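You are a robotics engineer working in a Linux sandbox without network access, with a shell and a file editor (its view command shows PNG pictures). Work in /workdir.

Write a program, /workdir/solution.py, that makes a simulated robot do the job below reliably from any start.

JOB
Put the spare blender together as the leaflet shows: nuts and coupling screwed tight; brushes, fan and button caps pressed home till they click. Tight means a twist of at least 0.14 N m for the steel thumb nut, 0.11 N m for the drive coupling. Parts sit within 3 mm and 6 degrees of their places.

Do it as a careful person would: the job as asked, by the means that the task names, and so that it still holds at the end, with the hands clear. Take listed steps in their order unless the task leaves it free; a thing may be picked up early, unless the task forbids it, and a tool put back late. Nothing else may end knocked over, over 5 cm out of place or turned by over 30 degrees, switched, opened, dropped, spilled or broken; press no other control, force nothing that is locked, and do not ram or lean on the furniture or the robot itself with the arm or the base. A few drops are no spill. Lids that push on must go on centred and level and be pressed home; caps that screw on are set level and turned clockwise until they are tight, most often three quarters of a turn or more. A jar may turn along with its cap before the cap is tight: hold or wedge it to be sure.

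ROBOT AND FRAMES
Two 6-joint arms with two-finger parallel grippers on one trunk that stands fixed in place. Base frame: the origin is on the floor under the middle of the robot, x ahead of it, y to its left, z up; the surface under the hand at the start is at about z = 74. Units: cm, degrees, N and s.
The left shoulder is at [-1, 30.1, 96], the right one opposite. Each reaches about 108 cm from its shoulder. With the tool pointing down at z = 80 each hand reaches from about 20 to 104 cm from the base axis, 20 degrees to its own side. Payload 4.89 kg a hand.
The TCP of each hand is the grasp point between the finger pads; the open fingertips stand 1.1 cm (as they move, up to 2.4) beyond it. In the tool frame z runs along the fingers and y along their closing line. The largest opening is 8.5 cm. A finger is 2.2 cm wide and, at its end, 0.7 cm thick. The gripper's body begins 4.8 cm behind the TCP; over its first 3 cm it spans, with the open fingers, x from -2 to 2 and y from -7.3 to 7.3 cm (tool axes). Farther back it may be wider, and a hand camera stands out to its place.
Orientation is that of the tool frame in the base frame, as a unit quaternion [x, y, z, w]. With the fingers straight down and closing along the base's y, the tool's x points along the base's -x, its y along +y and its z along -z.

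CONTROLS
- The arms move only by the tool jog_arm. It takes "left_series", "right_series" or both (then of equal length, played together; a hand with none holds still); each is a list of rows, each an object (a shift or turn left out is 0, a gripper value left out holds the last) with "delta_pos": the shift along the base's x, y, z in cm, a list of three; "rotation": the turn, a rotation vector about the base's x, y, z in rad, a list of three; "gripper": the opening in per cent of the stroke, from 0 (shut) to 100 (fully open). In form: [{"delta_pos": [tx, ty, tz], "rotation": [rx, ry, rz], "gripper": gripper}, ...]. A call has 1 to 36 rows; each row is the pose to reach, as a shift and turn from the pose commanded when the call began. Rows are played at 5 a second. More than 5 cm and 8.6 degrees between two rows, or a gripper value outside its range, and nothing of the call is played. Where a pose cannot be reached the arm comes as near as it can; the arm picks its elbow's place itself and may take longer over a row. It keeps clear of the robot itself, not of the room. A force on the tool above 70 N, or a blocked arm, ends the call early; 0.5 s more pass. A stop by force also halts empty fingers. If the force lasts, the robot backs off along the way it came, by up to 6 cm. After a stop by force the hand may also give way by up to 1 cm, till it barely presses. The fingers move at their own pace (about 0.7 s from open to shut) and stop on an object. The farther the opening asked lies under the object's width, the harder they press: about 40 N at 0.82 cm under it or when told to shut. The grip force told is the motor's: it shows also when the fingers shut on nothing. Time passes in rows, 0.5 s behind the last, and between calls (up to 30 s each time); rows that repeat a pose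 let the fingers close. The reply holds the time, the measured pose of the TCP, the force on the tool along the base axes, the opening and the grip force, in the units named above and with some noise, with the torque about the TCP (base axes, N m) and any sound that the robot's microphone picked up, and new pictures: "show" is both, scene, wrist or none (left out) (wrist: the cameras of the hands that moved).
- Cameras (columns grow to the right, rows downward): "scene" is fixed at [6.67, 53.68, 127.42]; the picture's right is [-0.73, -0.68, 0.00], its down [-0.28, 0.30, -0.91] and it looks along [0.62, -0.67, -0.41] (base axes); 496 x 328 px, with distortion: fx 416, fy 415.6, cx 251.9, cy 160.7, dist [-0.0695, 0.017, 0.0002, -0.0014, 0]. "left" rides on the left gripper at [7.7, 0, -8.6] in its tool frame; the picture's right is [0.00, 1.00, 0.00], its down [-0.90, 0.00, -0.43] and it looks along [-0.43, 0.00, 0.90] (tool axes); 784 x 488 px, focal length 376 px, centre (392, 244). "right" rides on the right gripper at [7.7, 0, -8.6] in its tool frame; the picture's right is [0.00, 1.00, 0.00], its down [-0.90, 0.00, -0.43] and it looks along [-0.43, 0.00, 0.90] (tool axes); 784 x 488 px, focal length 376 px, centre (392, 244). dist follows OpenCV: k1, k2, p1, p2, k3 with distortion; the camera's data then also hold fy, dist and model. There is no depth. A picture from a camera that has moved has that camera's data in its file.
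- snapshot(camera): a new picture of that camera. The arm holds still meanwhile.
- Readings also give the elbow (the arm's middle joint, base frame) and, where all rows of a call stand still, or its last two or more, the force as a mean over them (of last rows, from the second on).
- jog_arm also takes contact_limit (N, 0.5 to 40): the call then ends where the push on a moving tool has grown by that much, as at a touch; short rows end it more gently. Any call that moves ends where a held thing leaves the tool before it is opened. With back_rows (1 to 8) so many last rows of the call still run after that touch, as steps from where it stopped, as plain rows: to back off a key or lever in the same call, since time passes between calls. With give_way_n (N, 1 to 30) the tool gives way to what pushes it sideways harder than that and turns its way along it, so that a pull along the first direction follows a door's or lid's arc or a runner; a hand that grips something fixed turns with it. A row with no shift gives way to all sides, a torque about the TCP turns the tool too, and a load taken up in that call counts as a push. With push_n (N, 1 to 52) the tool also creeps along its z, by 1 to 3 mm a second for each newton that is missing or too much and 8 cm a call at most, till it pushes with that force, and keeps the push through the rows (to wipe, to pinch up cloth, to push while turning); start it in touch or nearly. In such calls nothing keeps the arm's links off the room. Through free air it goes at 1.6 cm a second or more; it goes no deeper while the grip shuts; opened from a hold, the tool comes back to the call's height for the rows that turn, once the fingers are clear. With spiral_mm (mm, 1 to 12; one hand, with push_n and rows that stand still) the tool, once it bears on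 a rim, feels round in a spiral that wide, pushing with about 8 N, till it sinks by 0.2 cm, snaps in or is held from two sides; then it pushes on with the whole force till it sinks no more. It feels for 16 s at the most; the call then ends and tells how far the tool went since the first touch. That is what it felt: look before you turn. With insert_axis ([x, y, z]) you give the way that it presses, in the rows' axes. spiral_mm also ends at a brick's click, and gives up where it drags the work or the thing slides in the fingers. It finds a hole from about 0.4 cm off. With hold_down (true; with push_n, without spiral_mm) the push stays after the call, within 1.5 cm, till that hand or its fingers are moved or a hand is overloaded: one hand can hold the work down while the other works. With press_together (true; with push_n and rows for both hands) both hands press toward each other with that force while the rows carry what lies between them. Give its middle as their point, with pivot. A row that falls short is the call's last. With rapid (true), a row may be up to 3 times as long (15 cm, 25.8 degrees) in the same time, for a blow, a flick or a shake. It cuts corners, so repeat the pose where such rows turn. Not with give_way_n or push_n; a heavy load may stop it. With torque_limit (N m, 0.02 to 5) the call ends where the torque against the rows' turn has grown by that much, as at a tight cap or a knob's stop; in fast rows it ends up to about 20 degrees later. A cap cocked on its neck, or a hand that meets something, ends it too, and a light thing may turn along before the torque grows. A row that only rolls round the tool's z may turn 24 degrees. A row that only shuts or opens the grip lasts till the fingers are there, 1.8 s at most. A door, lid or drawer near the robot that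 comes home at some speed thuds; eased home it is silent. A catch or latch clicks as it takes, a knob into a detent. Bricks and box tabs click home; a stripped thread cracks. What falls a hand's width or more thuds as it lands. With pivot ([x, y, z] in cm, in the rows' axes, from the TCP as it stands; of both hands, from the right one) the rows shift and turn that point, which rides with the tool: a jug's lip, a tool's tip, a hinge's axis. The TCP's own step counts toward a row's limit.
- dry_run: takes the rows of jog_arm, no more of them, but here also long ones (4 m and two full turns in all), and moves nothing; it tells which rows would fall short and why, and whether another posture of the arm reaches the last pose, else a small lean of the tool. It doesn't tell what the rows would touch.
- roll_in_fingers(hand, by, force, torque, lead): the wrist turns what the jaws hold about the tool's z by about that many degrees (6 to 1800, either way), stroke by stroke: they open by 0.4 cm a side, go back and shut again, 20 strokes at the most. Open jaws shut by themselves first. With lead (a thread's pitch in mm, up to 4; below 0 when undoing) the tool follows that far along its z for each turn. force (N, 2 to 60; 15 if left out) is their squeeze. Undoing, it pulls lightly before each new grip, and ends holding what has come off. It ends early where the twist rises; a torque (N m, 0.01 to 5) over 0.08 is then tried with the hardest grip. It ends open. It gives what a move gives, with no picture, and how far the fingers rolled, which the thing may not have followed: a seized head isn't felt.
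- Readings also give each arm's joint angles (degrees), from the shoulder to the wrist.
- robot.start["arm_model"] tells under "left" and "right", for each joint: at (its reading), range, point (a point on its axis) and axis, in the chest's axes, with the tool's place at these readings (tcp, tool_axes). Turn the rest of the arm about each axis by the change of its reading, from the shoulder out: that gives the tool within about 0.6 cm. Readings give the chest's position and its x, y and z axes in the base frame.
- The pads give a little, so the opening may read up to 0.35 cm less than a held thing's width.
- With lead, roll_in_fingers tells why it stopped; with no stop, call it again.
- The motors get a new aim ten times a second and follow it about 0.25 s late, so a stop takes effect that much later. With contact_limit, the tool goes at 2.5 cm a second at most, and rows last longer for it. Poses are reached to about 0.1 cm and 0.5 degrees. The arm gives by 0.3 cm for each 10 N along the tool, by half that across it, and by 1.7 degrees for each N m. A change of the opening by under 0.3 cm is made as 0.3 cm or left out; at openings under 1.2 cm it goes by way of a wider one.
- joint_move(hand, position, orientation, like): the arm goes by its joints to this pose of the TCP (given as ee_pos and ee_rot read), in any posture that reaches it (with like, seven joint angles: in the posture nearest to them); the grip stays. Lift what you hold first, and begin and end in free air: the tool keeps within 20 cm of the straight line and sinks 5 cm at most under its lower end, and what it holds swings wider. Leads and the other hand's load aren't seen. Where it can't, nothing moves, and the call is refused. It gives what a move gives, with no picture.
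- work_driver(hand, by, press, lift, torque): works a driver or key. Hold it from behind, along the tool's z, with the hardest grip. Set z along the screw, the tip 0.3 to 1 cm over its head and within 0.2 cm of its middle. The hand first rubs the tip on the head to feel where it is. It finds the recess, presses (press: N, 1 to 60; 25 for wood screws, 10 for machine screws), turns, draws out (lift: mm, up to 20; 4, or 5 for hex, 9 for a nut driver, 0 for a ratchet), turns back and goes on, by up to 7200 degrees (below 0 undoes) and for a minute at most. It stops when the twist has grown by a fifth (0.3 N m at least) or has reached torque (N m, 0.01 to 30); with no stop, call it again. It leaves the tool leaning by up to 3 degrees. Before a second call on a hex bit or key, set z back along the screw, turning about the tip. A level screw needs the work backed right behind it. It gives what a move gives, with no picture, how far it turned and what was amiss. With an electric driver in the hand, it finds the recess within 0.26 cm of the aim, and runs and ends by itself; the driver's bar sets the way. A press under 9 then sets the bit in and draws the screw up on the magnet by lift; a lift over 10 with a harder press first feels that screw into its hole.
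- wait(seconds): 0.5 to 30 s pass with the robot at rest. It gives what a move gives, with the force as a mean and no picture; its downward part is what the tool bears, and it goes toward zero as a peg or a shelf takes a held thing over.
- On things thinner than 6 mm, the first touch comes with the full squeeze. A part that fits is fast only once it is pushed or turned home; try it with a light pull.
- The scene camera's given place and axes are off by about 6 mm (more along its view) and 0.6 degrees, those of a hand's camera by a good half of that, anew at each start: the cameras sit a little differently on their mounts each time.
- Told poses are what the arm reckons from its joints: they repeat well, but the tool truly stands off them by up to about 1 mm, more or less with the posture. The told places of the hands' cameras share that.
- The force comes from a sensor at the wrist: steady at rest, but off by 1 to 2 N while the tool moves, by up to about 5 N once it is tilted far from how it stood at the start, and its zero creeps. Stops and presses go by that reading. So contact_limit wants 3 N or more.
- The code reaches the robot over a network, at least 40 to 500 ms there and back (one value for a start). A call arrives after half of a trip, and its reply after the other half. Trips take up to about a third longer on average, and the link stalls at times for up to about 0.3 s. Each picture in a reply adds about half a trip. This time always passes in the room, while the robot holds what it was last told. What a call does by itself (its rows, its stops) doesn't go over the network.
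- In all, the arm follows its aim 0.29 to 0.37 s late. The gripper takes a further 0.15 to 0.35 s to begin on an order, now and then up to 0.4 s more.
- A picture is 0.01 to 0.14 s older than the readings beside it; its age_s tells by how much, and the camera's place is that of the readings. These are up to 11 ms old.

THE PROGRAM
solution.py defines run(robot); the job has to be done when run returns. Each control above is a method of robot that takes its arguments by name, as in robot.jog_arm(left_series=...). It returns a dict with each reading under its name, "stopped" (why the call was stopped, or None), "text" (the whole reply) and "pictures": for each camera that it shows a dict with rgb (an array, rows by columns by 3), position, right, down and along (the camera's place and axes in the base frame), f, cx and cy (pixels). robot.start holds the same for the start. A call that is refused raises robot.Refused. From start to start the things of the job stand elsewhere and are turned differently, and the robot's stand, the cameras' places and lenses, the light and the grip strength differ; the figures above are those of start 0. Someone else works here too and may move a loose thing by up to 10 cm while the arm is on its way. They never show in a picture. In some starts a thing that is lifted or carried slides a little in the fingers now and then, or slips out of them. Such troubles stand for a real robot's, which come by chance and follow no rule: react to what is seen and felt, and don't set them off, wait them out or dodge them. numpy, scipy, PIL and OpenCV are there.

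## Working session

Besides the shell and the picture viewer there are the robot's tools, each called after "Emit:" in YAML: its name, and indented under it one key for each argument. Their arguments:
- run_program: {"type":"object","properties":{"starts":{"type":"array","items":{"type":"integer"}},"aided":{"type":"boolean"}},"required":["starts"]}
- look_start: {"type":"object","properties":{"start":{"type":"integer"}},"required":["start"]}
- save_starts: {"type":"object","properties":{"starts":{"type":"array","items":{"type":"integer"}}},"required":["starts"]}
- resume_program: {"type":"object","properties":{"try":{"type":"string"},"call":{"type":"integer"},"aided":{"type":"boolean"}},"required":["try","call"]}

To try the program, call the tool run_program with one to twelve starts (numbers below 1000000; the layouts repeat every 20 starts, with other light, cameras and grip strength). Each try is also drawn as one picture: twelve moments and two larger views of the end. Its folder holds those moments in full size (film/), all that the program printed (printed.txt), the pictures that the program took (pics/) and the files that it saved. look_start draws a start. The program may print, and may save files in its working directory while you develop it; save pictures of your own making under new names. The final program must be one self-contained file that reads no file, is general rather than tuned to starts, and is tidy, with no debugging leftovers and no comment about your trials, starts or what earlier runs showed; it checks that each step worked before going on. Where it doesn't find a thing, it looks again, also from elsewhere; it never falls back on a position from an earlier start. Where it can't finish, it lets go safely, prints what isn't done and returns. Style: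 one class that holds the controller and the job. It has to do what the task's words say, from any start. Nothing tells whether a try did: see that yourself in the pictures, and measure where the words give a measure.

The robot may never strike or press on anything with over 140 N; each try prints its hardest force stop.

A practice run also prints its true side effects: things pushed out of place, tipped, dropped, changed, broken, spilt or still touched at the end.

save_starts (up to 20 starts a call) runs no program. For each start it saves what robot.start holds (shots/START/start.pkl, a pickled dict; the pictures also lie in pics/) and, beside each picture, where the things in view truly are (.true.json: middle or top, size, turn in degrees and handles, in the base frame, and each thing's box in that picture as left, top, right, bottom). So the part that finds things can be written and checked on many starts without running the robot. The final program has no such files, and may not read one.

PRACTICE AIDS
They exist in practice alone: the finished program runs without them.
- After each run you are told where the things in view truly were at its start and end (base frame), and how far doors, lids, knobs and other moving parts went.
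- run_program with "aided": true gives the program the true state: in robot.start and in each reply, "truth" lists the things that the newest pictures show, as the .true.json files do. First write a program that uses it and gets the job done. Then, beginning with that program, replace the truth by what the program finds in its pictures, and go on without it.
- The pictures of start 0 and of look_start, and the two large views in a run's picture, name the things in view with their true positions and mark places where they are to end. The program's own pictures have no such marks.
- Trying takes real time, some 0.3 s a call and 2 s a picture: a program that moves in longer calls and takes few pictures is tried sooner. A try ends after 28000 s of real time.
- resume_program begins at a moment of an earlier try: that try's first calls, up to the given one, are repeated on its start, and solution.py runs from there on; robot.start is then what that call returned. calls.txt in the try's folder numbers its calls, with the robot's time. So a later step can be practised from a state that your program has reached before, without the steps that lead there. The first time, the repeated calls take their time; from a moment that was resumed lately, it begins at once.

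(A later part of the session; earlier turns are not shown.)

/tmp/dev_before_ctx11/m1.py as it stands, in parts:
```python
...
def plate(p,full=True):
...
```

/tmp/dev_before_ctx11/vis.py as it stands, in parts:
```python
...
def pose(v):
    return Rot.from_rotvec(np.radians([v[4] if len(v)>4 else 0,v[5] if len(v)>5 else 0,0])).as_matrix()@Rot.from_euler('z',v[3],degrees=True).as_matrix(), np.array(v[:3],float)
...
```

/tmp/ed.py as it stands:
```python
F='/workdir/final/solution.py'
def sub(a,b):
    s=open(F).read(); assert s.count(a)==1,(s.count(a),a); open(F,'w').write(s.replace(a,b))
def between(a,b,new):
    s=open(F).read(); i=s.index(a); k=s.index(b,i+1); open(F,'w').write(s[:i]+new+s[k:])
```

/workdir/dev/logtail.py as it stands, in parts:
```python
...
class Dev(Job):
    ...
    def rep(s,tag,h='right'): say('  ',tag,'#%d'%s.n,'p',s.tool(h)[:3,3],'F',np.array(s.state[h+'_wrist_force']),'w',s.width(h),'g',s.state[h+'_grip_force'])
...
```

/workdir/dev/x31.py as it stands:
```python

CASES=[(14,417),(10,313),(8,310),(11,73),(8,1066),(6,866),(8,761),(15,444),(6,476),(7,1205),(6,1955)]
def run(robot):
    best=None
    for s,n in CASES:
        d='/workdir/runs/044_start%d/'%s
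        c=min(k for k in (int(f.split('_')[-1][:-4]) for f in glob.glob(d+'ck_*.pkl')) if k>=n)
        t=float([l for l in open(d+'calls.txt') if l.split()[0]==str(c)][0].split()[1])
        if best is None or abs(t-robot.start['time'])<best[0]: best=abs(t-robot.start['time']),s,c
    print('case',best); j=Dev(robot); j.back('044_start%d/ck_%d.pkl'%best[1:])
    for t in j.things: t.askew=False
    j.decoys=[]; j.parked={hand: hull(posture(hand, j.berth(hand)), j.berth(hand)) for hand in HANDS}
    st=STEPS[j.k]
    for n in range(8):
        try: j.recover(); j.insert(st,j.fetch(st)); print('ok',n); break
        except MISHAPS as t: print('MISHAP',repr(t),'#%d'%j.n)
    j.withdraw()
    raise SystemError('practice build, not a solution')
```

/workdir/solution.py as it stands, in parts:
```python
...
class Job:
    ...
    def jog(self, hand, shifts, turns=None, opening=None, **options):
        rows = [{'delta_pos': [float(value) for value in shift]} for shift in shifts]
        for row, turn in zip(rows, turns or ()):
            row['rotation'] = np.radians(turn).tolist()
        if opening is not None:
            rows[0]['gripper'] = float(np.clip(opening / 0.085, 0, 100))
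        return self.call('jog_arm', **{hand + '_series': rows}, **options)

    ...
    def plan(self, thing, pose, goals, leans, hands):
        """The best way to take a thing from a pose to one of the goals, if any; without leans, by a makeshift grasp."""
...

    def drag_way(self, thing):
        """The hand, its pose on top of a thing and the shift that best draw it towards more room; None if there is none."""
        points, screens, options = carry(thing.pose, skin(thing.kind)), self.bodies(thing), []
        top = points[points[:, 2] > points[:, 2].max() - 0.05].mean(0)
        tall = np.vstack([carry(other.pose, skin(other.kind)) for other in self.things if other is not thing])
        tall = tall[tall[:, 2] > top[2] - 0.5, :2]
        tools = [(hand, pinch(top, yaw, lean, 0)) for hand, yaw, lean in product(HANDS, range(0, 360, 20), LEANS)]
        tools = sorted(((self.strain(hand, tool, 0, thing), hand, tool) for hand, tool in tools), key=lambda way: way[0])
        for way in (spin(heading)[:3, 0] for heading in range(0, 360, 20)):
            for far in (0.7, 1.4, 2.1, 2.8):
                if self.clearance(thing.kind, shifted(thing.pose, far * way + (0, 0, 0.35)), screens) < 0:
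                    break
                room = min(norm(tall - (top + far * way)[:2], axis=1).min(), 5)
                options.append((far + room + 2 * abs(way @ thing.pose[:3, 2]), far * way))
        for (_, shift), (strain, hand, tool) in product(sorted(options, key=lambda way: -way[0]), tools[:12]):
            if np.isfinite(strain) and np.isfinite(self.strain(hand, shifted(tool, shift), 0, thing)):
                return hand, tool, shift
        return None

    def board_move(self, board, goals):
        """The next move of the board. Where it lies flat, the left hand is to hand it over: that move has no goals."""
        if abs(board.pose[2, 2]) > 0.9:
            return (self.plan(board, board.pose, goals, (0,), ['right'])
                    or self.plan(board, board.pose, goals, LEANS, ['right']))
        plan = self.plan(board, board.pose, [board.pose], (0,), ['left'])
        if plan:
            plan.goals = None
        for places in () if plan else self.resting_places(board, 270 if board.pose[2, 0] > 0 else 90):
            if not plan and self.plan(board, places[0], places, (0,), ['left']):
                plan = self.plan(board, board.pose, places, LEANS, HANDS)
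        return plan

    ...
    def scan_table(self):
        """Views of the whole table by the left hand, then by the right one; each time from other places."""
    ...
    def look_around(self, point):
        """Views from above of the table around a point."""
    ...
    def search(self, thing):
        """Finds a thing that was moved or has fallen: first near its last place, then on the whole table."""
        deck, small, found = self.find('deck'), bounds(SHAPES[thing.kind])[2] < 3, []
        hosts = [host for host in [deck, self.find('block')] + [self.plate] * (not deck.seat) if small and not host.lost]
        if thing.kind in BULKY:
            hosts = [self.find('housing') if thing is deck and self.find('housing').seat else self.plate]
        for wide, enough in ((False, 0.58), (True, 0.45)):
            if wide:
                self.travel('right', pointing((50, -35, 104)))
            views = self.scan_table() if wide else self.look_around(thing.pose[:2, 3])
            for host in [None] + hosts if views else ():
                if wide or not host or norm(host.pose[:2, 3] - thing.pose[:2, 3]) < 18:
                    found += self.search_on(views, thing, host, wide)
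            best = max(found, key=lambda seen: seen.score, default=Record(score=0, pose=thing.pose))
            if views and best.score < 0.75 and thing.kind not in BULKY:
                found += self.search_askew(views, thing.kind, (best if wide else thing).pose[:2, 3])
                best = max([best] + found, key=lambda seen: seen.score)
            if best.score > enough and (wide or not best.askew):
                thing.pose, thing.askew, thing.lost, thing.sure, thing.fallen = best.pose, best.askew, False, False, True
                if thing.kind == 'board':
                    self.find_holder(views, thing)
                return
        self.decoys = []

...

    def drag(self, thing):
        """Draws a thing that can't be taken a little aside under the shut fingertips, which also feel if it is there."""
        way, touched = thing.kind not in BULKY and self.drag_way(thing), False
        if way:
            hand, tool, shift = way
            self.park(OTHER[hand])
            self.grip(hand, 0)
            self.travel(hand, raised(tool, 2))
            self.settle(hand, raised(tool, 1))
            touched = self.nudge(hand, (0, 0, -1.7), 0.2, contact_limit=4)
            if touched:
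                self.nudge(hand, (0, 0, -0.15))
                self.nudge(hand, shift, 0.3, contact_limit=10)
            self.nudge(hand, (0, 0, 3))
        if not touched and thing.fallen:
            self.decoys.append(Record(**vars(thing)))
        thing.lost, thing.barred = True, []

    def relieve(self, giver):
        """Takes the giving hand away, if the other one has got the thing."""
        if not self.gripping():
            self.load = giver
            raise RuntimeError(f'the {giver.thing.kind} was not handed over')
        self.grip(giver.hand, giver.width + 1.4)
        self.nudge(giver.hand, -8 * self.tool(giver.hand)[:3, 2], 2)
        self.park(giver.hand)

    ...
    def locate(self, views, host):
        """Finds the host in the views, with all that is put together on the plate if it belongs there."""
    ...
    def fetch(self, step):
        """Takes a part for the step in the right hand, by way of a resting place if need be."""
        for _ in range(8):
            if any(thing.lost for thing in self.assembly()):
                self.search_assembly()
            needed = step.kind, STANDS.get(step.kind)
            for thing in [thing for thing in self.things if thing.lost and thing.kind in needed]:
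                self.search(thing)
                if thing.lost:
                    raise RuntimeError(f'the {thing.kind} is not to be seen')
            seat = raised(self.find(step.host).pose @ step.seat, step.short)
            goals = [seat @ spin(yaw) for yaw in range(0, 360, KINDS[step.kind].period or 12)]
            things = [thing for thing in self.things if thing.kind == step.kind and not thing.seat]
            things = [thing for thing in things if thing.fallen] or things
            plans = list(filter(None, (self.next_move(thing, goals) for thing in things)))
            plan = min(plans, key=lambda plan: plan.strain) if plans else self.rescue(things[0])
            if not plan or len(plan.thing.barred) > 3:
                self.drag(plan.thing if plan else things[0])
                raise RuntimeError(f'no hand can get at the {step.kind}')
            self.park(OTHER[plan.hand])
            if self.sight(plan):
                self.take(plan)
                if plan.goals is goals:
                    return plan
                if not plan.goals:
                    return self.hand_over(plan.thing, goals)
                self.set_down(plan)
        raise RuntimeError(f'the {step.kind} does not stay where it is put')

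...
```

View /workdir/view/m.png

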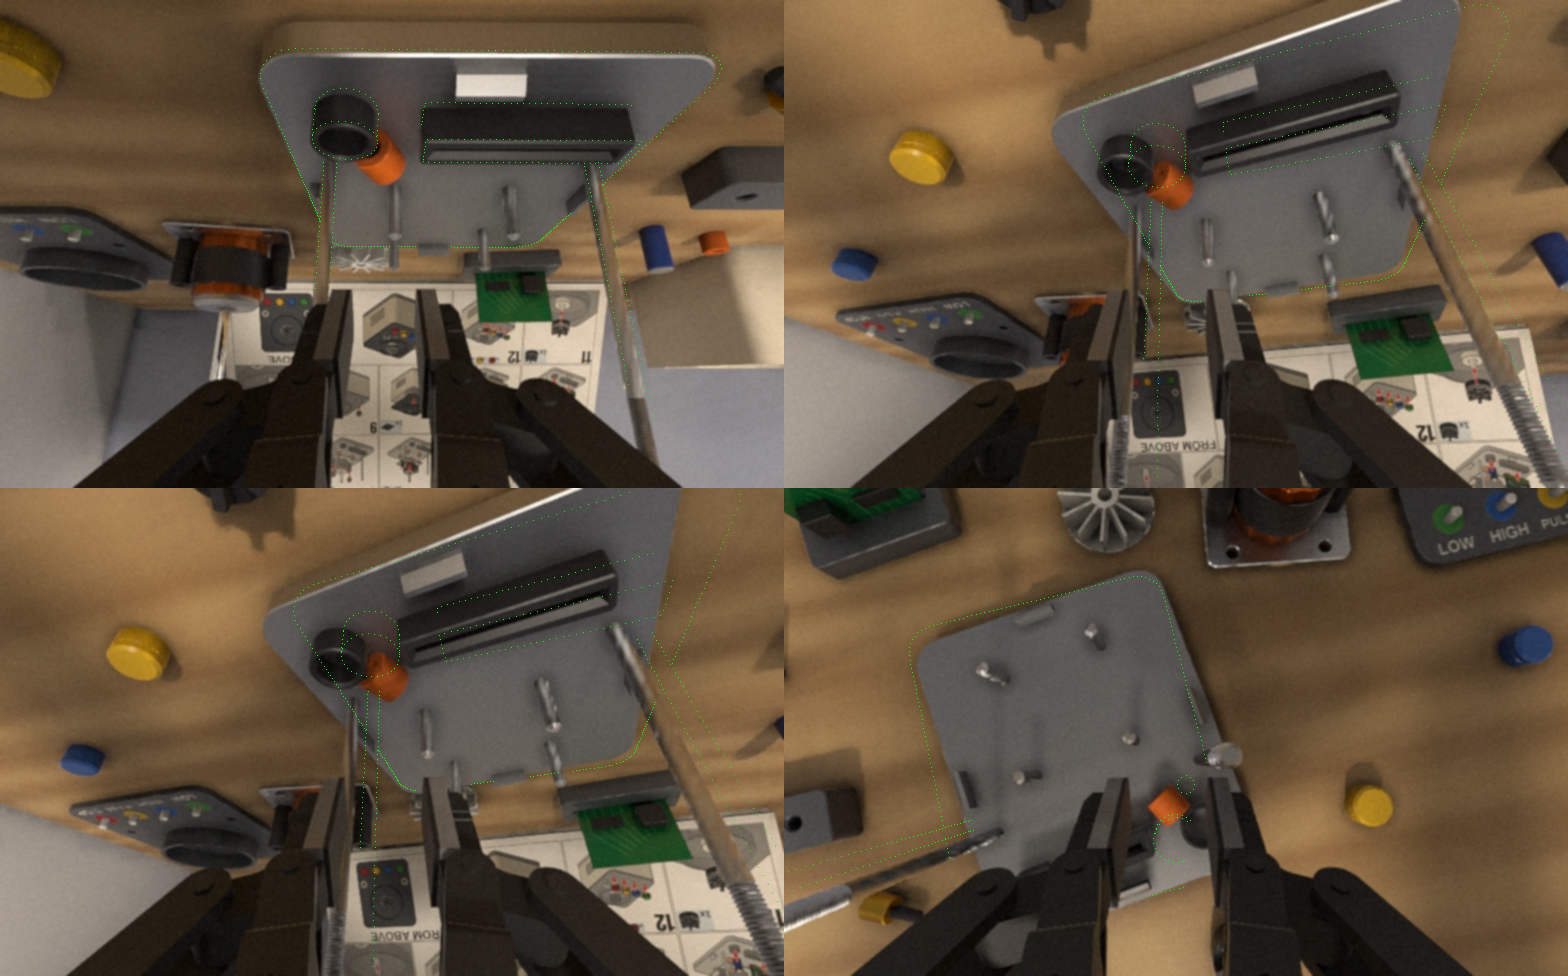

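Emit:
resume_program:
  try: "044_start8"
  call: 311
  aided: true

```text
start 8: the program crashed; ended at 663 s after 29 calls; force stops 0; side effects: none; picture: runs/048_start8/film.png
truly, at the start (base frame, cm): rubber mount middle [57.3, -13.1, 74.7], turned -143.0 degrees; rubber mount middle [82.4, -17.6, 74.7], turned 33.0 degrees; rubber mount middle [52.5, -6.7, 74.7], turned 133.0 degrees; rubber mount middle [80.3, -28.5, 74.7], turned 120.0 degrees; blender motor middle [66.6, -37.8, 79.1], turned -23.0 degrees; circuit board middle [84.2, -10.0, 77.0], turned -98.0 degrees; capacitor middle [78.1, -3.0, 75.6], turned -108.0 degrees; blender housing middle [84.8, 9.4, 78.6], turned 113.0 degrees; blender deck middle [82.5, -51.0, 75.1], turned -90.0 degrees; shaft seal middle [66.1, 13.4, 74.4], turned 70.0 degrees; carbon brush middle [57.3, -29.7, 74.7], turned 165.0 degrees; carbon brush middle [63.7, -11.8, 74.7], turned -122.0 degrees; cooling fan middle [86.7, -26.0, 74.7], turned -16.0 degrees; steel thumb nut middle [68.6, -56.2, 75.0], turned -6.0 degrees; steel thumb nut middle [58.7, -47.4, 75.0], turned -113.0 degrees; drive coupling middle [49.9, -21.4, 75.0], turned 72.0 degrees
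truly, at the end (base frame, cm): rubber mount middle [68.5, -19.3, 76.3], turned 116.0 degrees; rubber mount middle [68.5, -24.7, 76.3], turned 180.0 degrees; blender motor middle [71.2, -22.1, 82.1], turned 90.0 degrees; circuit board middle [84.2, -10.0, 77.0], turned -98.0 degrees; capacitor middle [78.1, -3.0, 75.6], turned -108.0 degrees; blender housing middle [84.8, 9.4, 78.6], turned 113.0 degrees; blender deck middle [82.5, -51.0, 75.1], turned -90.0 degrees; shaft seal middle [66.1, 13.4, 74.4], turned 70.0 degrees; carbon brush middle [57.3, -29.7, 74.7], turned 165.0 degrees; carbon brush middle [70.8, -17.0, 76.3], turned 0.0 degrees; cooling fan middle [86.7, -26.0, 74.7], turned -16.0 degrees; steel thumb nut middle [68.6, -56.2, 75.0], turned -6.0 degrees; steel thumb nut middle [58.7, -47.4, 75.0], turned -113.0 degrees; drive coupling middle [49.9, -21.4, 75.0], turned 72.0 degrees; green button cap middle [79.9, -32.7, 74.6], turned 174.0 degrees; blue button cap middle [54.8, -19.2, 74.6], turned -160.0 degrees
inf [ 70.71 -16.25  76.89] [0. 1. 0.] [-0.49  2.76  0.  ]
above [ 70.66 -16.24  80.25] [0.0, 1.6, 0.4]
touch [ 70.71 -16.12  79.38] [0.0, 1.8, 0.2]
press [ 70.73 -16.18  79.48] [0.7, 3.4, 2.3]
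drag [ 70.56 -15.53  79.34] [-0.2, 1.1, 1.6]
drag [ 70.45 -14.86  79.32] [0.1, -0.7, 0.3]
drag [ 70.31 -14.19  79.34] [-0.2, -0.4, 0.6]
drag [ 70.24 -13.53  79.36] [-0.1, -0.5, 0.2]
Traceback (most recent call last):
  File "solution.py", line 1963, in run
    raise SystemError('practice build')
SystemError: practice build
```

```bash
cd /workdir; cat > /tmp/e1.py <<'E'
exec(open('/tmp/ed.py').read())
sub("""                self.nudge(hand, (0, 0, -0.15))
""","""                self.jog(hand, np.zeros((4, 3)), push_n=7)
""")
sub("""            views = self.scan_table() if wide else self.look_around(thing.pose[:2, 3])
""","""            views = self.scan_table() if wide else self.look_around(thing.pose[:2, 3])
            if small and not wide and len(views) > 2 and norm((thing.pose - self.plate.pose)[:2, 3]) < 10:
                self.locate(views, self.plate)
""")
E
python3 /tmp/e1.py; cat >> dev/logtail.py <<'E'
def _drag(s,thing):
    old=s.nudge
    def nudge(h,shift,*a,**o):
        r=old(h,shift,*a,**o); s.rep('drag %s'%np.array(shift),h); return r
    s.nudge=nudge
    try: Job.drag(s,thing)
    finally: del s.nudge
Dev.drag=_drag
E
cat final/solution.py dev/logtail.py dev/x31.py > solution.py
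```

```text
(no output)
```

Emit:
resume_program:
  try: "044_start8"
  call: 311
  aided: true

```text
start 8: the program crashed; ended at 1110 s after 138 calls; force stops 1, the hardest at 70 N; side effects: none; picture: runs/049_start8/film.png
truly, at the start (base frame, cm): rubber mount middle [57.3, -13.1, 74.7], turned -143.0 degrees; rubber mount middle [82.4, -17.6, 74.7], turned 33.0 degrees; rubber mount middle [52.5, -6.7, 74.7], turned 133.0 degrees; rubber mount middle [80.3, -28.5, 74.7], turned 120.0 degrees; blender motor middle [66.6, -37.8, 79.1], turned -23.0 degrees; circuit board middle [84.2, -10.0, 77.0], turned -98.0 degrees; capacitor middle [78.1, -3.0, 75.6], turned -108.0 degrees; blender housing middle [84.8, 9.4, 78.6], turned 113.0 degrees; blender deck middle [82.5, -51.0, 75.1], turned -90.0 degrees; shaft seal middle [66.1, 13.4, 74.4], turned 70.0 degrees; carbon brush middle [57.3, -29.7, 74.7], turned 165.0 degrees; carbon brush middle [63.7, -11.8, 74.7], turned -122.0 degrees; cooling fan middle [86.7, -26.0, 74.7], turned -16.0 degrees; steel thumb nut middle [68.6, -56.2, 75.0], turned -6.0 degrees; steel thumb nut middle [58.7, -47.4, 75.0], turned -113.0 degrees; drive coupling middle [49.9, -21.4, 75.0], turned 72.0 degrees
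truly, at the end (base frame, cm): rubber mount middle [68.5, -19.3, 76.3], turned 116.0 degrees; rubber mount middle [68.5, -24.7, 76.3], turned 180.0 degrees; blender motor middle [71.2, -22.0, 82.1], turned 89.0 degrees; circuit board middle [84.2, -10.0, 77.0], turned -98.0 degrees; capacitor middle [78.1, -3.0, 75.6], turned -108.0 degrees; blender housing middle [84.8, 9.4, 78.6], turned 113.0 degrees; blender deck middle [82.5, -51.0, 75.1], turned -90.0 degrees; shaft seal middle [66.1, 13.4, 74.4], turned 70.0 degrees; carbon brush middle [57.3, -29.7, 74.7], turned 165.0 degrees; carbon brush middle [72.2, -17.3, 76.3], turned 61.0 degrees; cooling fan middle [86.7, -26.0, 74.7], turned -16.0 degrees; steel thumb nut middle [68.6, -56.2, 75.0], turned -6.0 degrees; steel thumb nut middle [58.7, -47.4, 75.0], turned -113.0 degrees; drive coupling middle [49.9, -21.4, 75.0], turned 72.0 degrees; green button cap middle [79.9, -32.7, 74.6], turned 174.0 degrees; blue button cap middle [54.8, -19.2, 74.6], turned -160.0 degrees
case (0.0, 8, 311)
MISHAP RuntimeError('no hand can get at the brush') #330
MISHAP RuntimeError('no hand can get at the brush') #348
MISHAP RuntimeError('no hand can get at the brush') #368
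MISHAP RuntimeError('no hand can get at the brush') #388
MISHAP RuntimeError('no hand can get at the brush') #408
MISHAP RuntimeError('the brush is not in the fingers') #434
MISHAP RuntimeError('no hand can get at the brush') #440
MISHAP RuntimeError('no hand can get at the brush') #448
Traceback (most recent call last):
  File "solution.py", line 1976, in run
    raise SystemError('practice build, not a solution')
SystemError: practice build, not a solution
```

Emit:
resume_program:
  try: "044_start11"
  call: 74
  aided: true

```text
start 11: the program crashed; ended at 555 s after 156 calls; force stops 0; side effects: none; picture: runs/050_start11/film.png
truly, at the start (base frame, cm): rubber mount middle [41.9, -1.5, 74.7], turned 113.0 degrees; rubber mount middle [68.6, -0.9, 74.7], turned 92.0 degrees; rubber mount middle [43.7, 6.1, 74.7], turned -1.0 degrees; rubber mount middle [52.4, 18.1, 74.7], turned 149.0 degrees; blender motor middle [70.1, -36.8, 79.1], turned -100.0 degrees; circuit board middle [73.9, -14.4, 77.0], turned -83.0 degrees; capacitor middle [67.5, -6.2, 75.6], turned -73.0 degrees; blender housing middle [78.2, 10.8, 78.6], turned -2.0 degrees; blender deck middle [72.5, -51.0, 75.1], turned -90.0 degrees; shaft seal middle [57.9, 7.6, 74.4], turned -126.0 degrees; carbon brush middle [37.1, -7.9, 74.7], turned -51.0 degrees; carbon brush middle [53.0, -11.0, 74.7], turned -117.0 degrees; cooling fan middle [72.5, -27.3, 74.7], turned -78.0 degrees; steel thumb nut middle [47.0, -10.6, 75.0], turned 35.0 degrees; steel thumb nut middle [44.7, -17.7, 75.0], turned -152.0 degrees; drive coupling middle [46.4, -28.2, 75.0], turned -27.0 degrees
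truly, at the end (base frame, cm): rubber mount middle [54.7, -25.3, 76.3], turned 116.0 degrees; rubber mount middle [68.6, -0.9, 74.7], turned 92.0 degrees; rubber mount middle [43.7, 6.1, 74.7], turned -1.0 degrees; rubber mount middle [52.4, 18.1, 74.7], turned 149.0 degrees; blender motor middle [70.1, -36.8, 79.1], turned -100.0 degrees; circuit board middle [73.9, -14.4, 77.0], turned -83.0 degrees; capacitor middle [67.5, -6.2, 75.6], turned -73.0 degrees; blender housing middle [78.2, 10.8, 78.6], turned -2.0 degrees; blender deck middle [72.5, -51.0, 75.1], turned -90.0 degrees; shaft seal middle [57.9, 7.6, 74.4], turned -126.0 degrees; carbon brush middle [37.1, -7.9, 74.7], turned -51.0 degrees; carbon brush middle [53.0, -11.0, 74.7], turned -117.0 degrees; cooling fan middle [72.5, -27.3, 74.7], turned -78.0 degrees; steel thumb nut middle [47.0, -10.6, 75.0], turned 35.0 degrees; steel thumb nut middle [44.7, -17.7, 75.0], turned -152.0 degrees; drive coupling middle [46.4, -28.2, 75.0], turned -27.0 degrees
case (0.0, 11, 74)
MISHAP RuntimeError('no hand can get at the mount') #94
MISHAP RuntimeError('no hand can get at the mount') #114
MISHAP RuntimeError('no hand can get at the mount') #134
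MISHAP RuntimeError('no hand can get at the mount') #154
MISHAP RuntimeError('no hand can get at the mount') #171
MISHAP RuntimeError('no hand can get at the mount') #191
MISHAP RuntimeError('no hand can get at the mount') #211
MISHAP RuntimeError('no hand can get at the mount') #229
Traceback (most recent call last):
  File "solution.py", line 1976, in run
    raise SystemError('practice build, not a solution')
SystemError: practice build, not a solution
```

```bash
cd /workdir; for r in runs/049* runs/050*; do echo == $r; grep -v "checkpoint\|touch$" $r/log.txt | sed 's/  */ /g; s/\[ /[/g; s/ \]/]/g' | sed 's/(\[57.3, -29.7, 74.7\], 90, 165.0), //; s/), (\[68.6.*//' | cut -c1-150 | head -50; done
```

```text
== runs/049_start8
search brush False [70.76 -18.43 76.23] [-0.02 1. -0.]
 TRUTH [([70.8, -17.0, 76.3], 90, 0.0)]
 grip 0.00 #320 p [77.11 -25.57 96.99] F [0. 0.3 0.7] w 0.00 g 41.40
 drag [0. 0. -1.7] #327 p [71.31 -16.05 79.55] F [-0.3 0.5 1.5] w 0.00 g 40.70
 drag [-0.49 2.76 0.] #329 p [70.58 -13.41 79.25] F [-0.1 0.2 -0.4] w 0.00 g 41.40
 drag [0 0 3] #330 p [70.53 -13.35 82.26] F [0.4 0.5 0.3] w 0.00 g 40.90
!!!! RuntimeError('no hand can get at the brush') #330 
search brush False [71.46 -18.19 76.21] [-0.15 0.99 -0.]
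 TRUTH [([71.3, -16.8, 76.3], 90, 9.0)]
 grip 0.00 #339 p [76.76 -25.4 97.01] F [-0.1 0.4 0.1] w 0.00 g 38.20
 drag [0. 0. -1.7] #345 p [71.75 -15.81 79.46] F [-0.3 0.5 1.5] w 0.00 g 38.00
 drag [-0.49 2.76 0.] #347 p [71.02 -13.15 79.14] F [0.4 0.5 0.5] w 0.00 g 38.60
 drag [0 0 3] #348 p [71.04 -13.15 82.18] F [-0.2 -0.1 0.6] w 0.00 g 38.50
!!!! RuntimeError('no hand can get at the brush') #348 
search brush False [71.99 -18. 76.19] [-0.4 0.91 -0.]
 TRUTH [([71.4, -16.7, 76.3], 90, 23.0)]
 grip 0.00 #357 p [77.48 -25.19 96.97] F [-0.3 0.8 0.4] w 0.00 g 38.70
 drag [0. 0. -1.7] #365 p [71.66 -15.73 79.51] F [-0.1 0.7 1.1] w 0.00 g 38.20
 drag [-0.49 2.76 0.] #367 p [71.62 -15.6 79.49] F [-0.3 1.1 2.1] w 0.00 g 37.40
 drag [0 0 3] #368 p [71.61 -15.61 82.51] F [0.1 -0.1 0.2] w 0.00 g 37.80
!!!! RuntimeError('no hand can get at the brush') #368 
search brush False [71.95 -18. 76.18] [-0.39 0.92 -0.]
 TRUTH [([71.4, -16.7, 76.3], 90, 22.0)]
 grip 0.00 #377 p [77.99 -24.95 97.05] F [0. 0.5 1.1] w 0.00 g 37.70
 drag [0. 0. -1.7] #385 p [71.66 -15.8 79.5] F [0. 0.7 1.] w 0.00 g 37.20
 #387 jog_arm stopped in row 6 (right hand): the force on the tool passed its limit at 70 N (the readings are from after the stop); the commanded pose
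 drag [-0.49 2.76 0.] #387 p [71.34 -14.82 79.44] F [-0.1 0.7 1.7] w 0.00 g 37.70
 drag [0 0 3] #388 p [71.33 -14.83 82.43] F [-0.4 0.9 0.6] w 0.00 g 36.80
!!!! RuntimeError('no hand can get at the brush') #388 
search brush False [72.39 -17.77 76.22] [-0.55 0.84 -0.]
 TRUTH [([71.6, -16.6, 76.3], 90, 35.0)]
 grip 0.00 #397 p [77.89 -24.99 97.03] F [-0.1 0.5 0.9] w 0.00 g 41.40
 drag [0. 0. -1.7] #405 p [71.71 -15.68 79.49] F [0. 1.1 1.8] w 0.00 g 41.20
 drag [-0.49 2.76 0.] #407 p [71.05 -13.01 79.29] F [0.3 0.3 -0.1] w 0.00 g 41.20
 drag [0 0 3] #408 p [71.08 -13.04 82.25] F [0.1 1. -0.3] w 0.00 g 41.10
!!!! RuntimeError('no hand can get at the brush') #408 
search brush False [73.69 -16.75 76.22] [-0.87 0.5 -0.]
 TRUTH [([72.4, -16.0, 76.3], 90, -120.0)]
plan brush right 7.79 makeshift [43.12 -21.62 74.86] #416
seen [73.68 -16.75 76.3] [-0.01 -0. 0.08] True
 grip 0.36 #434 p [72.24 -14.15 78.56] F [1. -0.5 -0.8] w 0.32 g 0.10
!!!! RuntimeError('the brush is not in the fingers') #434 
 grip 2.06 #435 p [72.24 -14.15 78.56] F [1.1 -0.8 -0.7] w 2.05 g 0.00
plan brush right 11.23 makeshift [41.3 -20.56 74.86] #436
seen [73.4 -17.93 76.27] [-0.28 -1.18 -0.03] False
!!!! RuntimeError('no hand can get at the brush') #440 
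search brush False [73.41 -17.93 76.27] [-0.88 0.48 -0.]
 TRUTH [([72.2, -17.3, 76.3], 90, 61.0)]
!!!! RuntimeError('no hand can get at the brush') #448 
== runs/050_start11
search mount False [55.31 -25.13 76.33] [-0.92 -0.4 -0.]
 TRUTH [([54.7, -25.3, 76.3], 90, 115.0
 grip 0.00 #83 p [64.56 -31.68 96.99] F [-0.2 0.5 -0.1] w 0.00 g 37.30
 drag [0. 0. -1.7] #91 p [54.55 -25.14 79.51] F [0.7 -1.1 0.8] w 0.00 g 36.80
 drag [2.14 1.8 0.] #93 p [54.74 -25.09 79.46] F [1.2 1.3 4.] w 0.00 g 36.90
 drag [0 0 3] #94 p [54.72 -25.1 82.2] F [0.4 -0.8 -0.1] w 0.00 g 36.90
!!!! RuntimeError('no hand can get at the mount') #94 
search mount False [54.06 -25.67 76.29] [0.92 0.4 -0.]
 TRUTH [([54.7, -25.3, 76.3], 90, 115.0
 grip 0.00 #103 p [61.35 -32.11 96.94] F [-0.8 0.5 -0.2] w 0.00 g 36.70
 drag [0. 0. -1.7] #111 p [54.56 -25.19 79.48] F [0.3 -1.1 1.2] w 0.00 g 37.10
 drag [2.14 1.8 0.] #113 p [54.69 -25.09 79.46] F [1.2 1.5 3.7] w 0.00 g 37.00
 drag [0 0 3] #114 p [54.66 -25.22 82.25] F [0.3 -1. 0.] w 0.00 g 37.10
!!!! RuntimeError('no hand can get at the mount') #114 
search mount False [55.32 -25.1 76.29] [-0.91 -0.42 -0.]
 TRUTH [([54.7, -25.3, 76.3], 90, 115.0
 grip 0.00 #123 p [59.97 -32.65 97.06] F [-0.4 0.6 -0.5] w 0.00 g 36.40
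 drag [0. 0. -1.7] #131 p [54.56 -25.14 79.53] F [0.3 -0.4 0.8] w 0.00 g 36.60
 drag [2.14 1.8 0.] #133 p [54.71 -25.11 79.49] F [1.1 1. 3.5] w 0.00 g 36.90
 drag [0 0 3] #134 p [54.68 -25.18 82.27] F [0. -0.4 0.1] w 0.00 g 36.80
!!!! RuntimeError('no hand can get at the mount') #134 
search mount False [54.08 -25.71 76.26] [0.88 0.47 0.]
 TRUTH [([54.7, -25.3, 76.3], 90, 115.0
 grip 0.00 #143 p [61.34 -32.1 97.05] F [-0.3 0.7 -0.8] w 0.00 g 27.40
 drag [0. 0. -1.7] #151 p [54.52 -25.11 79.5] F [0.2 -0.7 0.2] w 0.00 g 26.00
 drag [2.14 1.8 0.] #153 p [54.64 -25.06 79.45] F [0.6 0.5 3.4] w 0.00 g 27.40
 drag [0 0 3] #154 p [54.63 -25.08 82.2] F [0.8 -0.6 -0.1] w 0.00 g 27.10
!!!! RuntimeError('no hand can get at the mount') #154 
search mount False [55.33 -25.12 76.32] [-0.92 -0.4 -0.]
 TRUTH [([54.7, -25.3, 76.3], 90, 115.0
 grip 0.00 #163 p [60.06 -32.67 97.02] F [-0.2 -0.1 -0.1] w 0.00 g 36.00
 drag [0. 0. -1.7] #168 p [54.61 -25.15 79.55] F [0.3 -0.8 1.3] w 0.00 g 36.40
 drag [2.14 1.8 0.] #170 p [54.8 -24.96 79.44] F [1.2 1.1 3.9] w 0.00 g 36.20
 drag [0 0 3] #171 p [54.79 -25.09 82.23] F [0.4 -0.4 -0.2] w 0.00 g 36.00
!!!! RuntimeError('no hand can get at the mount') #171 
search mount False [54.09 -25.71 76.28] [0.88 0.47 -0.]
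 TRUTH [([54.7, -25.3, 76.3], 90, 115.0
 grip 0.00 #180 p [61.3 -32.13 97.] F [-0.4 -0.2 -0.5] w 0.00 g 32.50
 drag [0. 0. -1.7] #188 p [54.65 -25.11 79.47] F [0. -1. 0.5] w 0.00 g 32.00
 drag [2.14 1.8 0.] #190 p [54.78 -25.04 79.48] F [1.1 1.3 3.6] w 0.00 g 33.10
 drag [0 0 3] #191 p [54.71 -25.07 82.28] F [0.1 -1. 0.2] w 0.00 g 32.60
!!!! RuntimeError('no hand can get at the mount') #191 
search mount False [55.31 -25.07 76.27] [-0.88 -0.47 -0.]
 TRUTH [([54.7, -25.3, 76.3], 90, 116.0
 grip 0.00 #200 p [60.1 -32.7 96.97] F [-0.6 -0.4 -0.1] w 0.00 g 37.10
 drag [0. 0. -1.7] #208 p [54.54 -25.13 79.49] F [-0.7 -0.1 1.8] w 0.00 g 37.00
 drag [2.14 1.8 0.] #210 p [54.68 -25.08 79.45] F [0.8 1.5 4.5] w 0.00 g 37.00
 drag [0 0 3] #211 p [54.64 -25.11 82.23] F [0. -0.9 0.4] w 0.00 g 36.70
!!!! RuntimeError('no hand can get at the mount') #211 
search mount False [55.29 -25.09 76.31] [-0.91 -0.42 -0.]
```

```bash
cd /workdir; cat > /tmp/e1.py <<'E'
exec(open('/tmp/ed.py').read())
between("    def drag_way(self, thing):","    def board_move","")
between("    def drag(self, thing):","    def relieve(",'''    def give_up_place(self, thing):
        """Has a thing sought anew, and elsewhere first if what was seen of it may have been something else."""
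        if thing.fallen:
            self.decoys.append(Record(**vars(thing)))
        thing.lost, thing.barred = True, []

''')
sub("self.drag(plan.thing if plan else things[0])","self.give_up_place(plan.thing if plan else things[0])")
E
grep -c "def drag" final/solution.py; python3 /tmp/e1.py; sed -i '/^def _drag/,/^Dev.drag=_drag/d' dev/logtail.py; tail -3 dev/logtail.py; grep -n "drag" final/solution.py; cat final/solution.py dev/logtail.py dev/x31.py > solution.py; python3 -m py_compile solution.py && echo ok
```

```text
2
        j.park('right'); print('done')
    except Exception as e: say(traceback.format_exc()); print('FAILED at',j.k,repr(e))
def run(robot): Dev(robot).run()
ok
```

Emit:
resume_program:
  try: "044_start10"
  call: 314
  aided: true

```text
start 10: the program crashed; ended at 724 s after 112 calls; force stops 0; side effects: none; picture: runs/051_start10/film.png
truly, at the start (base frame, cm): rubber mount middle [53.5, -5.1, 74.7], turned 26.0 degrees; rubber mount middle [70.9, 0.0, 74.7], turned 125.0 degrees; rubber mount middle [53.2, 16.9, 74.7], turned -155.0 degrees; rubber mount middle [51.1, 10.4, 74.7], turned -179.0 degrees; blender motor middle [78.8, -32.1, 79.1], turned 145.0 degrees; circuit board middle [78.5, -16.7, 77.0], turned -83.0 degrees; capacitor middle [42.6, 0.2, 75.6], turned 91.0 degrees; blender housing middle [72.3, 16.2, 78.6], turned -91.0 degrees; blender deck middle [83.3, -47.8, 75.1], turned -94.0 degrees; shaft seal middle [60.1, 9.8, 74.4], turned 149.0 degrees; carbon brush middle [80.5, -7.4, 74.7], turned -141.0 degrees; carbon brush middle [51.1, -16.6, 74.7], turned -71.0 degrees; cooling fan middle [68.1, -32.6, 74.7], turned -159.0 degrees; steel thumb nut middle [41.0, -44.2, 75.0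], turned -84.0 degrees; steel thumb nut middle [66.2, -42.3, 75.0], turned 83.0 degrees; drive coupling middle [54.7, -35.2, 75.0], turned 176.0 degrees
truly, at the end (base frame, cm): rubber mount middle [63.4, -19.4, 76.3], turned 89.0 degrees; rubber mount middle [63.5, -14.0, 76.3], turned 9.0 degrees; blender motor middle [66.2, -16.7, 82.1], turned -91.0 degrees; circuit board middle [78.5, -16.7, 77.0], turned -83.0 degrees; capacitor middle [42.6, 0.2, 75.6], turned 91.0 degrees; blender housing middle [72.3, 16.2, 78.6], turned -91.0 degrees; blender deck middle [83.3, -47.8, 75.1], turned -94.0 degrees; shaft seal middle [60.1, 9.8, 74.4], turned 149.0 degrees; carbon brush middle [80.5, -7.4, 74.7], turned -141.0 degrees; carbon brush middle [66.2, -13.3, 80.8], turned -13.0 degrees; cooling fan middle [68.1, -32.6, 74.7], turned -159.0 degrees; steel thumb nut middle [41.0, -44.2, 75.0], turned -84.0 degrees; steel thumb nut middle [66.2, -42.3, 75.0], turned 83.0 degrees; drive coupling middle [54.7, -35.2, 75.0], turned 176.0 degrees; green button cap middle [50.2, -21.2, 74.6], turned -133.0 degrees; blue button cap middle [63.4, -49.8, 74.6], turned -76.0 degrees
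case (0.0, 10, 314)
ok 0
Traceback (most recent call last):
  File "solution.py", line 1937, in run
    raise SystemError('practice build, not a solution')
SystemError: practice build, not a solution
```

Emit:
resume_program:
  try: "044_start6"
  call: 477
  aided: true

```text
start 6: the program crashed; ended at 1249 s after 96 calls; force stops 0; side effects: none; picture: runs/052_start6/film.png
truly, at the start (base frame, cm): rubber mount middle [64.4, 4.9, 74.7], turned 100.0 degrees; rubber mount middle [37.0, 3.0, 74.7], turned 119.0 degrees; rubber mount middle [41.6, -18.9, 74.7], turned 73.0 degrees; rubber mount middle [65.1, 1.2, 74.7], turned 23.0 degrees; blender motor middle [69.9, -36.5, 79.2], turned -65.0 degrees; circuit board middle [74.7, -11.6, 77.0], turned -86.0 degrees; capacitor middle [56.0, 6.2, 75.6], turned -39.0 degrees; blender housing middle [81.6, 10.2, 78.6], turned 107.0 degrees; blender deck middle [71.6, -51.6, 75.1], turned -89.0 degrees; shaft seal middle [59.0, 13.5, 74.4], turned -73.0 degrees; carbon brush middle [52.0, -9.7, 74.7], turned 63.0 degrees; carbon brush middle [68.4, -8.9, 74.7], turned 114.0 degrees; cooling fan middle [76.5, -21.2, 74.7], turned -92.0 degrees; steel thumb nut middle [63.5, -5.9, 75.0], turned -18.0 degrees; steel thumb nut middle [73.2, -27.8, 75.0], turned -46.0 degrees; drive coupling middle [57.5, -53.3, 75.0], turned -140.0 degrees
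truly, at the end (base frame, cm): rubber mount middle [63.9, -19.3, 76.3], turned 37.0 degrees; rubber mount middle [58.5, -19.3, 76.3], turned 22.0 degrees; rubber mount middle [58.5, -24.7, 76.3], turned 119.0 degrees; rubber mount middle [63.9, -24.7, 76.3], turned -19.0 degrees; blender motor middle [61.2, -22.0, 82.1], turned 90.0 degrees; circuit board middle [74.7, -11.6, 77.0], turned -86.0 degrees; capacitor middle [56.0, 6.2, 75.6], turned -39.0 degrees; blender housing middle [81.6, 10.2, 78.6], turned 107.0 degrees; blender deck middle [71.6, -51.6, 75.1], turned -89.0 degrees; shaft seal middle [59.0, 13.5, 74.4], turned -73.0 degrees; carbon brush middle [61.2, -18.6, 80.8], turned 16.0 degrees; carbon brush middle [61.3, -25.3, 80.8], turned 123.0 degrees; cooling fan middle [76.5, -21.2, 74.7], turned -92.0 degrees; steel thumb nut middle [63.5, -5.9, 75.0], turned -18.0 degrees; steel thumb nut middle [73.2, -27.8, 75.0], turned -46.0 degrees; drive coupling middle [57.5, -53.3, 75.0], turned -140.0 degrees
case (0.0, 6, 477)
ok 0
Traceback (most recent call last):
  File "solution.py", line 1937, in run
    raise SystemError('practice build, not a solution')
SystemError: practice build, not a solution
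```

Emit:
resume_program:
  try: "044_start8"
  call: 1067
  aided: true

```text
start 8: the program crashed; ended at 2414 s after 164 calls; force stops 0; side effects: none; picture: runs/053_start8/film.png
truly, at the start (base frame, cm): rubber mount middle [57.3, -13.1, 74.7], turned -143.0 degrees; rubber mount middle [82.4, -17.6, 74.7], turned 33.0 degrees; rubber mount middle [52.5, -6.7, 74.7], turned 133.0 degrees; rubber mount middle [80.3, -28.5, 74.7], turned 120.0 degrees; blender motor middle [66.6, -37.8, 79.1], turned -23.0 degrees; circuit board middle [84.2, -10.0, 77.0], turned -98.0 degrees; capacitor middle [78.1, -3.0, 75.6], turned -108.0 degrees; blender housing middle [84.8, 9.4, 78.6], turned 113.0 degrees; blender deck middle [82.5, -51.0, 75.1], turned -90.0 degrees; shaft seal middle [66.1, 13.4, 74.4], turned 70.0 degrees; carbon brush middle [57.3, -29.7, 74.7], turned 165.0 degrees; carbon brush middle [63.7, -11.8, 74.7], turned -122.0 degrees; cooling fan middle [86.7, -26.0, 74.7], turned -16.0 degrees; steel thumb nut middle [68.6, -56.2, 75.0], turned -6.0 degrees; steel thumb nut middle [58.7, -47.4, 75.0], turned -113.0 degrees; drive coupling middle [49.9, -21.4, 75.0], turned 72.0 degrees
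truly, at the end (base frame, cm): rubber mount middle [68.4, -19.4, 76.3], turned 116.0 degrees; rubber mount middle [68.5, -24.8, 76.3], turned -180.0 degrees; rubber mount middle [73.8, -19.3, 76.3], turned 163.0 degrees; blender motor middle [71.2, -22.0, 82.1], turned 90.0 degrees; circuit board middle [84.2, -10.0, 77.0], turned -98.0 degrees; capacitor middle [63.3, -26.5, 77.2], turned 159.0 degrees; blender housing middle [84.8, 9.4, 78.6], turned 113.0 degrees; blender deck middle [82.5, -51.0, 75.1], turned -90.0 degrees; shaft seal middle [66.1, 13.4, 74.4], turned 70.0 degrees; carbon brush middle [70.8, -17.0, 76.3], turned 0.0 degrees; cooling fan middle [73.7, -30.9, 75.6], turned -158.0 degrees; steel thumb nut middle [68.6, -56.2, 75.0], turned -6.0 degrees; steel thumb nut middle [58.7, -47.4, 75.0], turned -113.0 degrees; drive coupling middle [49.9, -21.4, 75.0], turned 72.0 degrees; green button cap middle [79.9, -32.7, 74.6], turned 174.0 degrees; blue button cap middle [54.8, -19.2, 74.6], turned -160.0 degrees
case (0.0, 8, 1067)
MISHAP RuntimeError('the capacitor is not where it was') #1116
ok 1
Traceback (most recent call last):
  File "solution.py", line 1937, in run
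    raise SystemError('practice build, not a solution')
SystemError: practice build, not a solution
```

Emit:
resume_program:
  try: "044_start6"
  call: 867
  aided: true

```text
start 6: the program crashed; ended at 2073 s after 95 calls; force stops 0; side effects: none; picture: runs/054_start6/film.png
truly, at the start (base frame, cm): rubber mount middle [64.4, 4.9, 74.7], turned 100.0 degrees; rubber mount middle [37.0, 3.0, 74.7], turned 119.0 degrees; rubber mount middle [41.6, -18.9, 74.7], turned 73.0 degrees; rubber mount middle [65.1, 1.2, 74.7], turned 23.0 degrees; blender motor middle [69.9, -36.5, 79.2], turned -65.0 degrees; circuit board middle [74.7, -11.6, 77.0], turned -86.0 degrees; capacitor middle [56.0, 6.2, 75.6], turned -39.0 degrees; blender housing middle [81.6, 10.2, 78.6], turned 107.0 degrees; blender deck middle [71.6, -51.6, 75.1], turned -89.0 degrees; shaft seal middle [59.0, 13.5, 74.4], turned -73.0 degrees; carbon brush middle [52.0, -9.7, 74.7], turned 63.0 degrees; carbon brush middle [68.4, -8.9, 74.7], turned 114.0 degrees; cooling fan middle [76.5, -21.2, 74.7], turned -92.0 degrees; steel thumb nut middle [63.5, -5.9, 75.0], turned -18.0 degrees; steel thumb nut middle [73.2, -27.8, 75.0], turned -46.0 degrees; drive coupling middle [57.5, -53.3, 75.0], turned -140.0 degrees
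truly, at the end (base frame, cm): rubber mount middle [58.5, -19.3, 76.3], turned 22.0 degrees; rubber mount middle [58.5, -24.6, 76.3], turned 118.0 degrees; blender motor middle [61.2, -21.9, 82.1], turned 90.0 degrees; circuit board middle [57.2, -16.5, 78.2], turned -158.0 degrees; capacitor middle [53.3, -26.4, 77.2], turned 30.0 degrees; blender housing middle [81.6, 10.2, 78.6], turned 107.0 degrees; blender deck middle [71.6, -51.6, 75.1], turned -89.0 degrees; shaft seal middle [59.0, 13.5, 74.4], turned -73.0 degrees; carbon brush middle [61.2, -18.5, 80.8], turned 16.0 degrees; carbon brush middle [64.8, -2.7, 75.4], turned 62.0 degrees; cooling fan middle [77.0, -21.6, 74.7], turned 152.0 degrees; steel thumb nut middle [63.5, -5.9, 75.0], turned -18.0 degrees; steel thumb nut middle [73.2, -27.8, 75.0], turned -46.0 degrees; drive coupling middle [57.5, -53.3, 75.0], turned -140.0 degrees; green button cap middle [42.6, -29.5, 74.6], turned 5.0 degrees; blue button cap middle [57.9, -34.4, 74.6], turned 50.0 degrees
case (0.0, 6, 867)
MISHAP RuntimeError('the holder is not where it was') #926
MISHAP RuntimeError('the holder is not where it was') #930
MISHAP RuntimeError('the holder is not where it was') #934
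MISHAP RuntimeError('the holder is not where it was') #938
MISHAP RuntimeError('the holder is not where it was') #942
MISHAP RuntimeError('the holder is not where it was') #946
MISHAP RuntimeError('the holder is not where it was') #950
MISHAP RuntimeError('the holder is not where it was') #954
While withdrawing: the holder is not where it was.
Traceback (most recent call last):
  File "solution.py", line 1937, in run
    raise SystemError('practice build, not a solution')
SystemError: practice build, not a solution
```

```bash
cd /workdir; grep -v "checkpoint\|touch$" runs/054_start6/log.txt | sed 's/  */ /g; s/\[ /[/g; s/ \]/]/g' | cut -c1-160 | head -24; echo; grep -v "checkpoint\|touch$\|grip" runs/053_start8/log.txt | sed 's/  */ /g; s/\[ /[/g; s/ \]/]/g' | cut -c1-160 | head -30
```

```text
search board False [57.74 -18.84 77.39] [-0.28 0.33 0.9]
 TRUTH [([56.8, -17.6, 79.7], 26, -149.0)]
plan board right 1.28 makeshift [51.77 4.09 74.46] #912
seen [57.76 -18.82 77.36] [0.02 0.03 -0.03] True
 grip 0.00 #920 p [53.2 -19.04 83.19] F [-0.1 -0.3 0.5] w 0.20 g 41.20
hold [-0. -0. 0.] [0. -0. -0.] True
!!!! RuntimeError('the holder is not where it was') #926 
hold [-0. -0. 0.] [0. -0. -0.] True
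hold [-0. -0. 0.] [0. -0. -0.] True
hold [-0. -0. 0.] [0. -0. -0.] True
hold [-0. -0. 0.] [0. -0. -0.] True
hold [-0. -0. 0.] [0. -0. -0.] True
hold [-0. -0. 0.] [0. -0. -0.] True
hold [-0. -0. 0.] [0. -0. -0.] True
hold [-0. -0. 0.] [0. -0. -0.] True
 grip 1.40 #960 p [53.12 -18.96 82.06] F [-0.6 -0.3 1.] w 1.40 g 0.10

search capacitor False [63.53 -26.12 78.7] [0. -0. -1.]
 TRUTH [([63.8, -26.2, 77.8], 32, -168.0)]
plan capacitor right 94.87 [53.79 -29. 77.17] #1112
!!!! RuntimeError('the capacitor is not where it was') #1116 
search capacitor False [62.92 -26.66 76.4] [0.47 0.3 0.83]
 TRUTH [([63.8, -26.2, 77.8], 32, -168.0)]
plan capacitor right 2.27 makeshift [53.31 -28.25 74.64] #1161
seen [63.08 -26.62 76.38] [0.16 0.05 -0.02] True
plan capacitor right 6.14 [63.22 -26.49 75.6] #1178
seen [52.75 -28.27 74.77] [-0.56 -0.02 0.33] False
plan capacitor right 10.47 [53.79 -29. 74.] #1182
seen [52.71 -28.24 74.77] [-0.04 0.03 0.] True
plan capacitor right 2.80 [63.22 -26.49 75.6] #1199
seen [53.76 -28.99 74.] [-0.03 0.01 0.] False
plan capacitor right 2.79 [63.22 -26.49 75.6] #1203
seen [53.75 -28.97 74.] [-0. 0.01 0.] True
hold [0. -0. 0.] [-0. 0. 0.] True
enter True [63.22 -26.51 75.6] off [0.06 0.01 0.]
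placed capacitor [63.22 -26.51 75.6] 0.00
 TRUTH [([63.3, -26.5, 77.2], 0, 159.0)]
```

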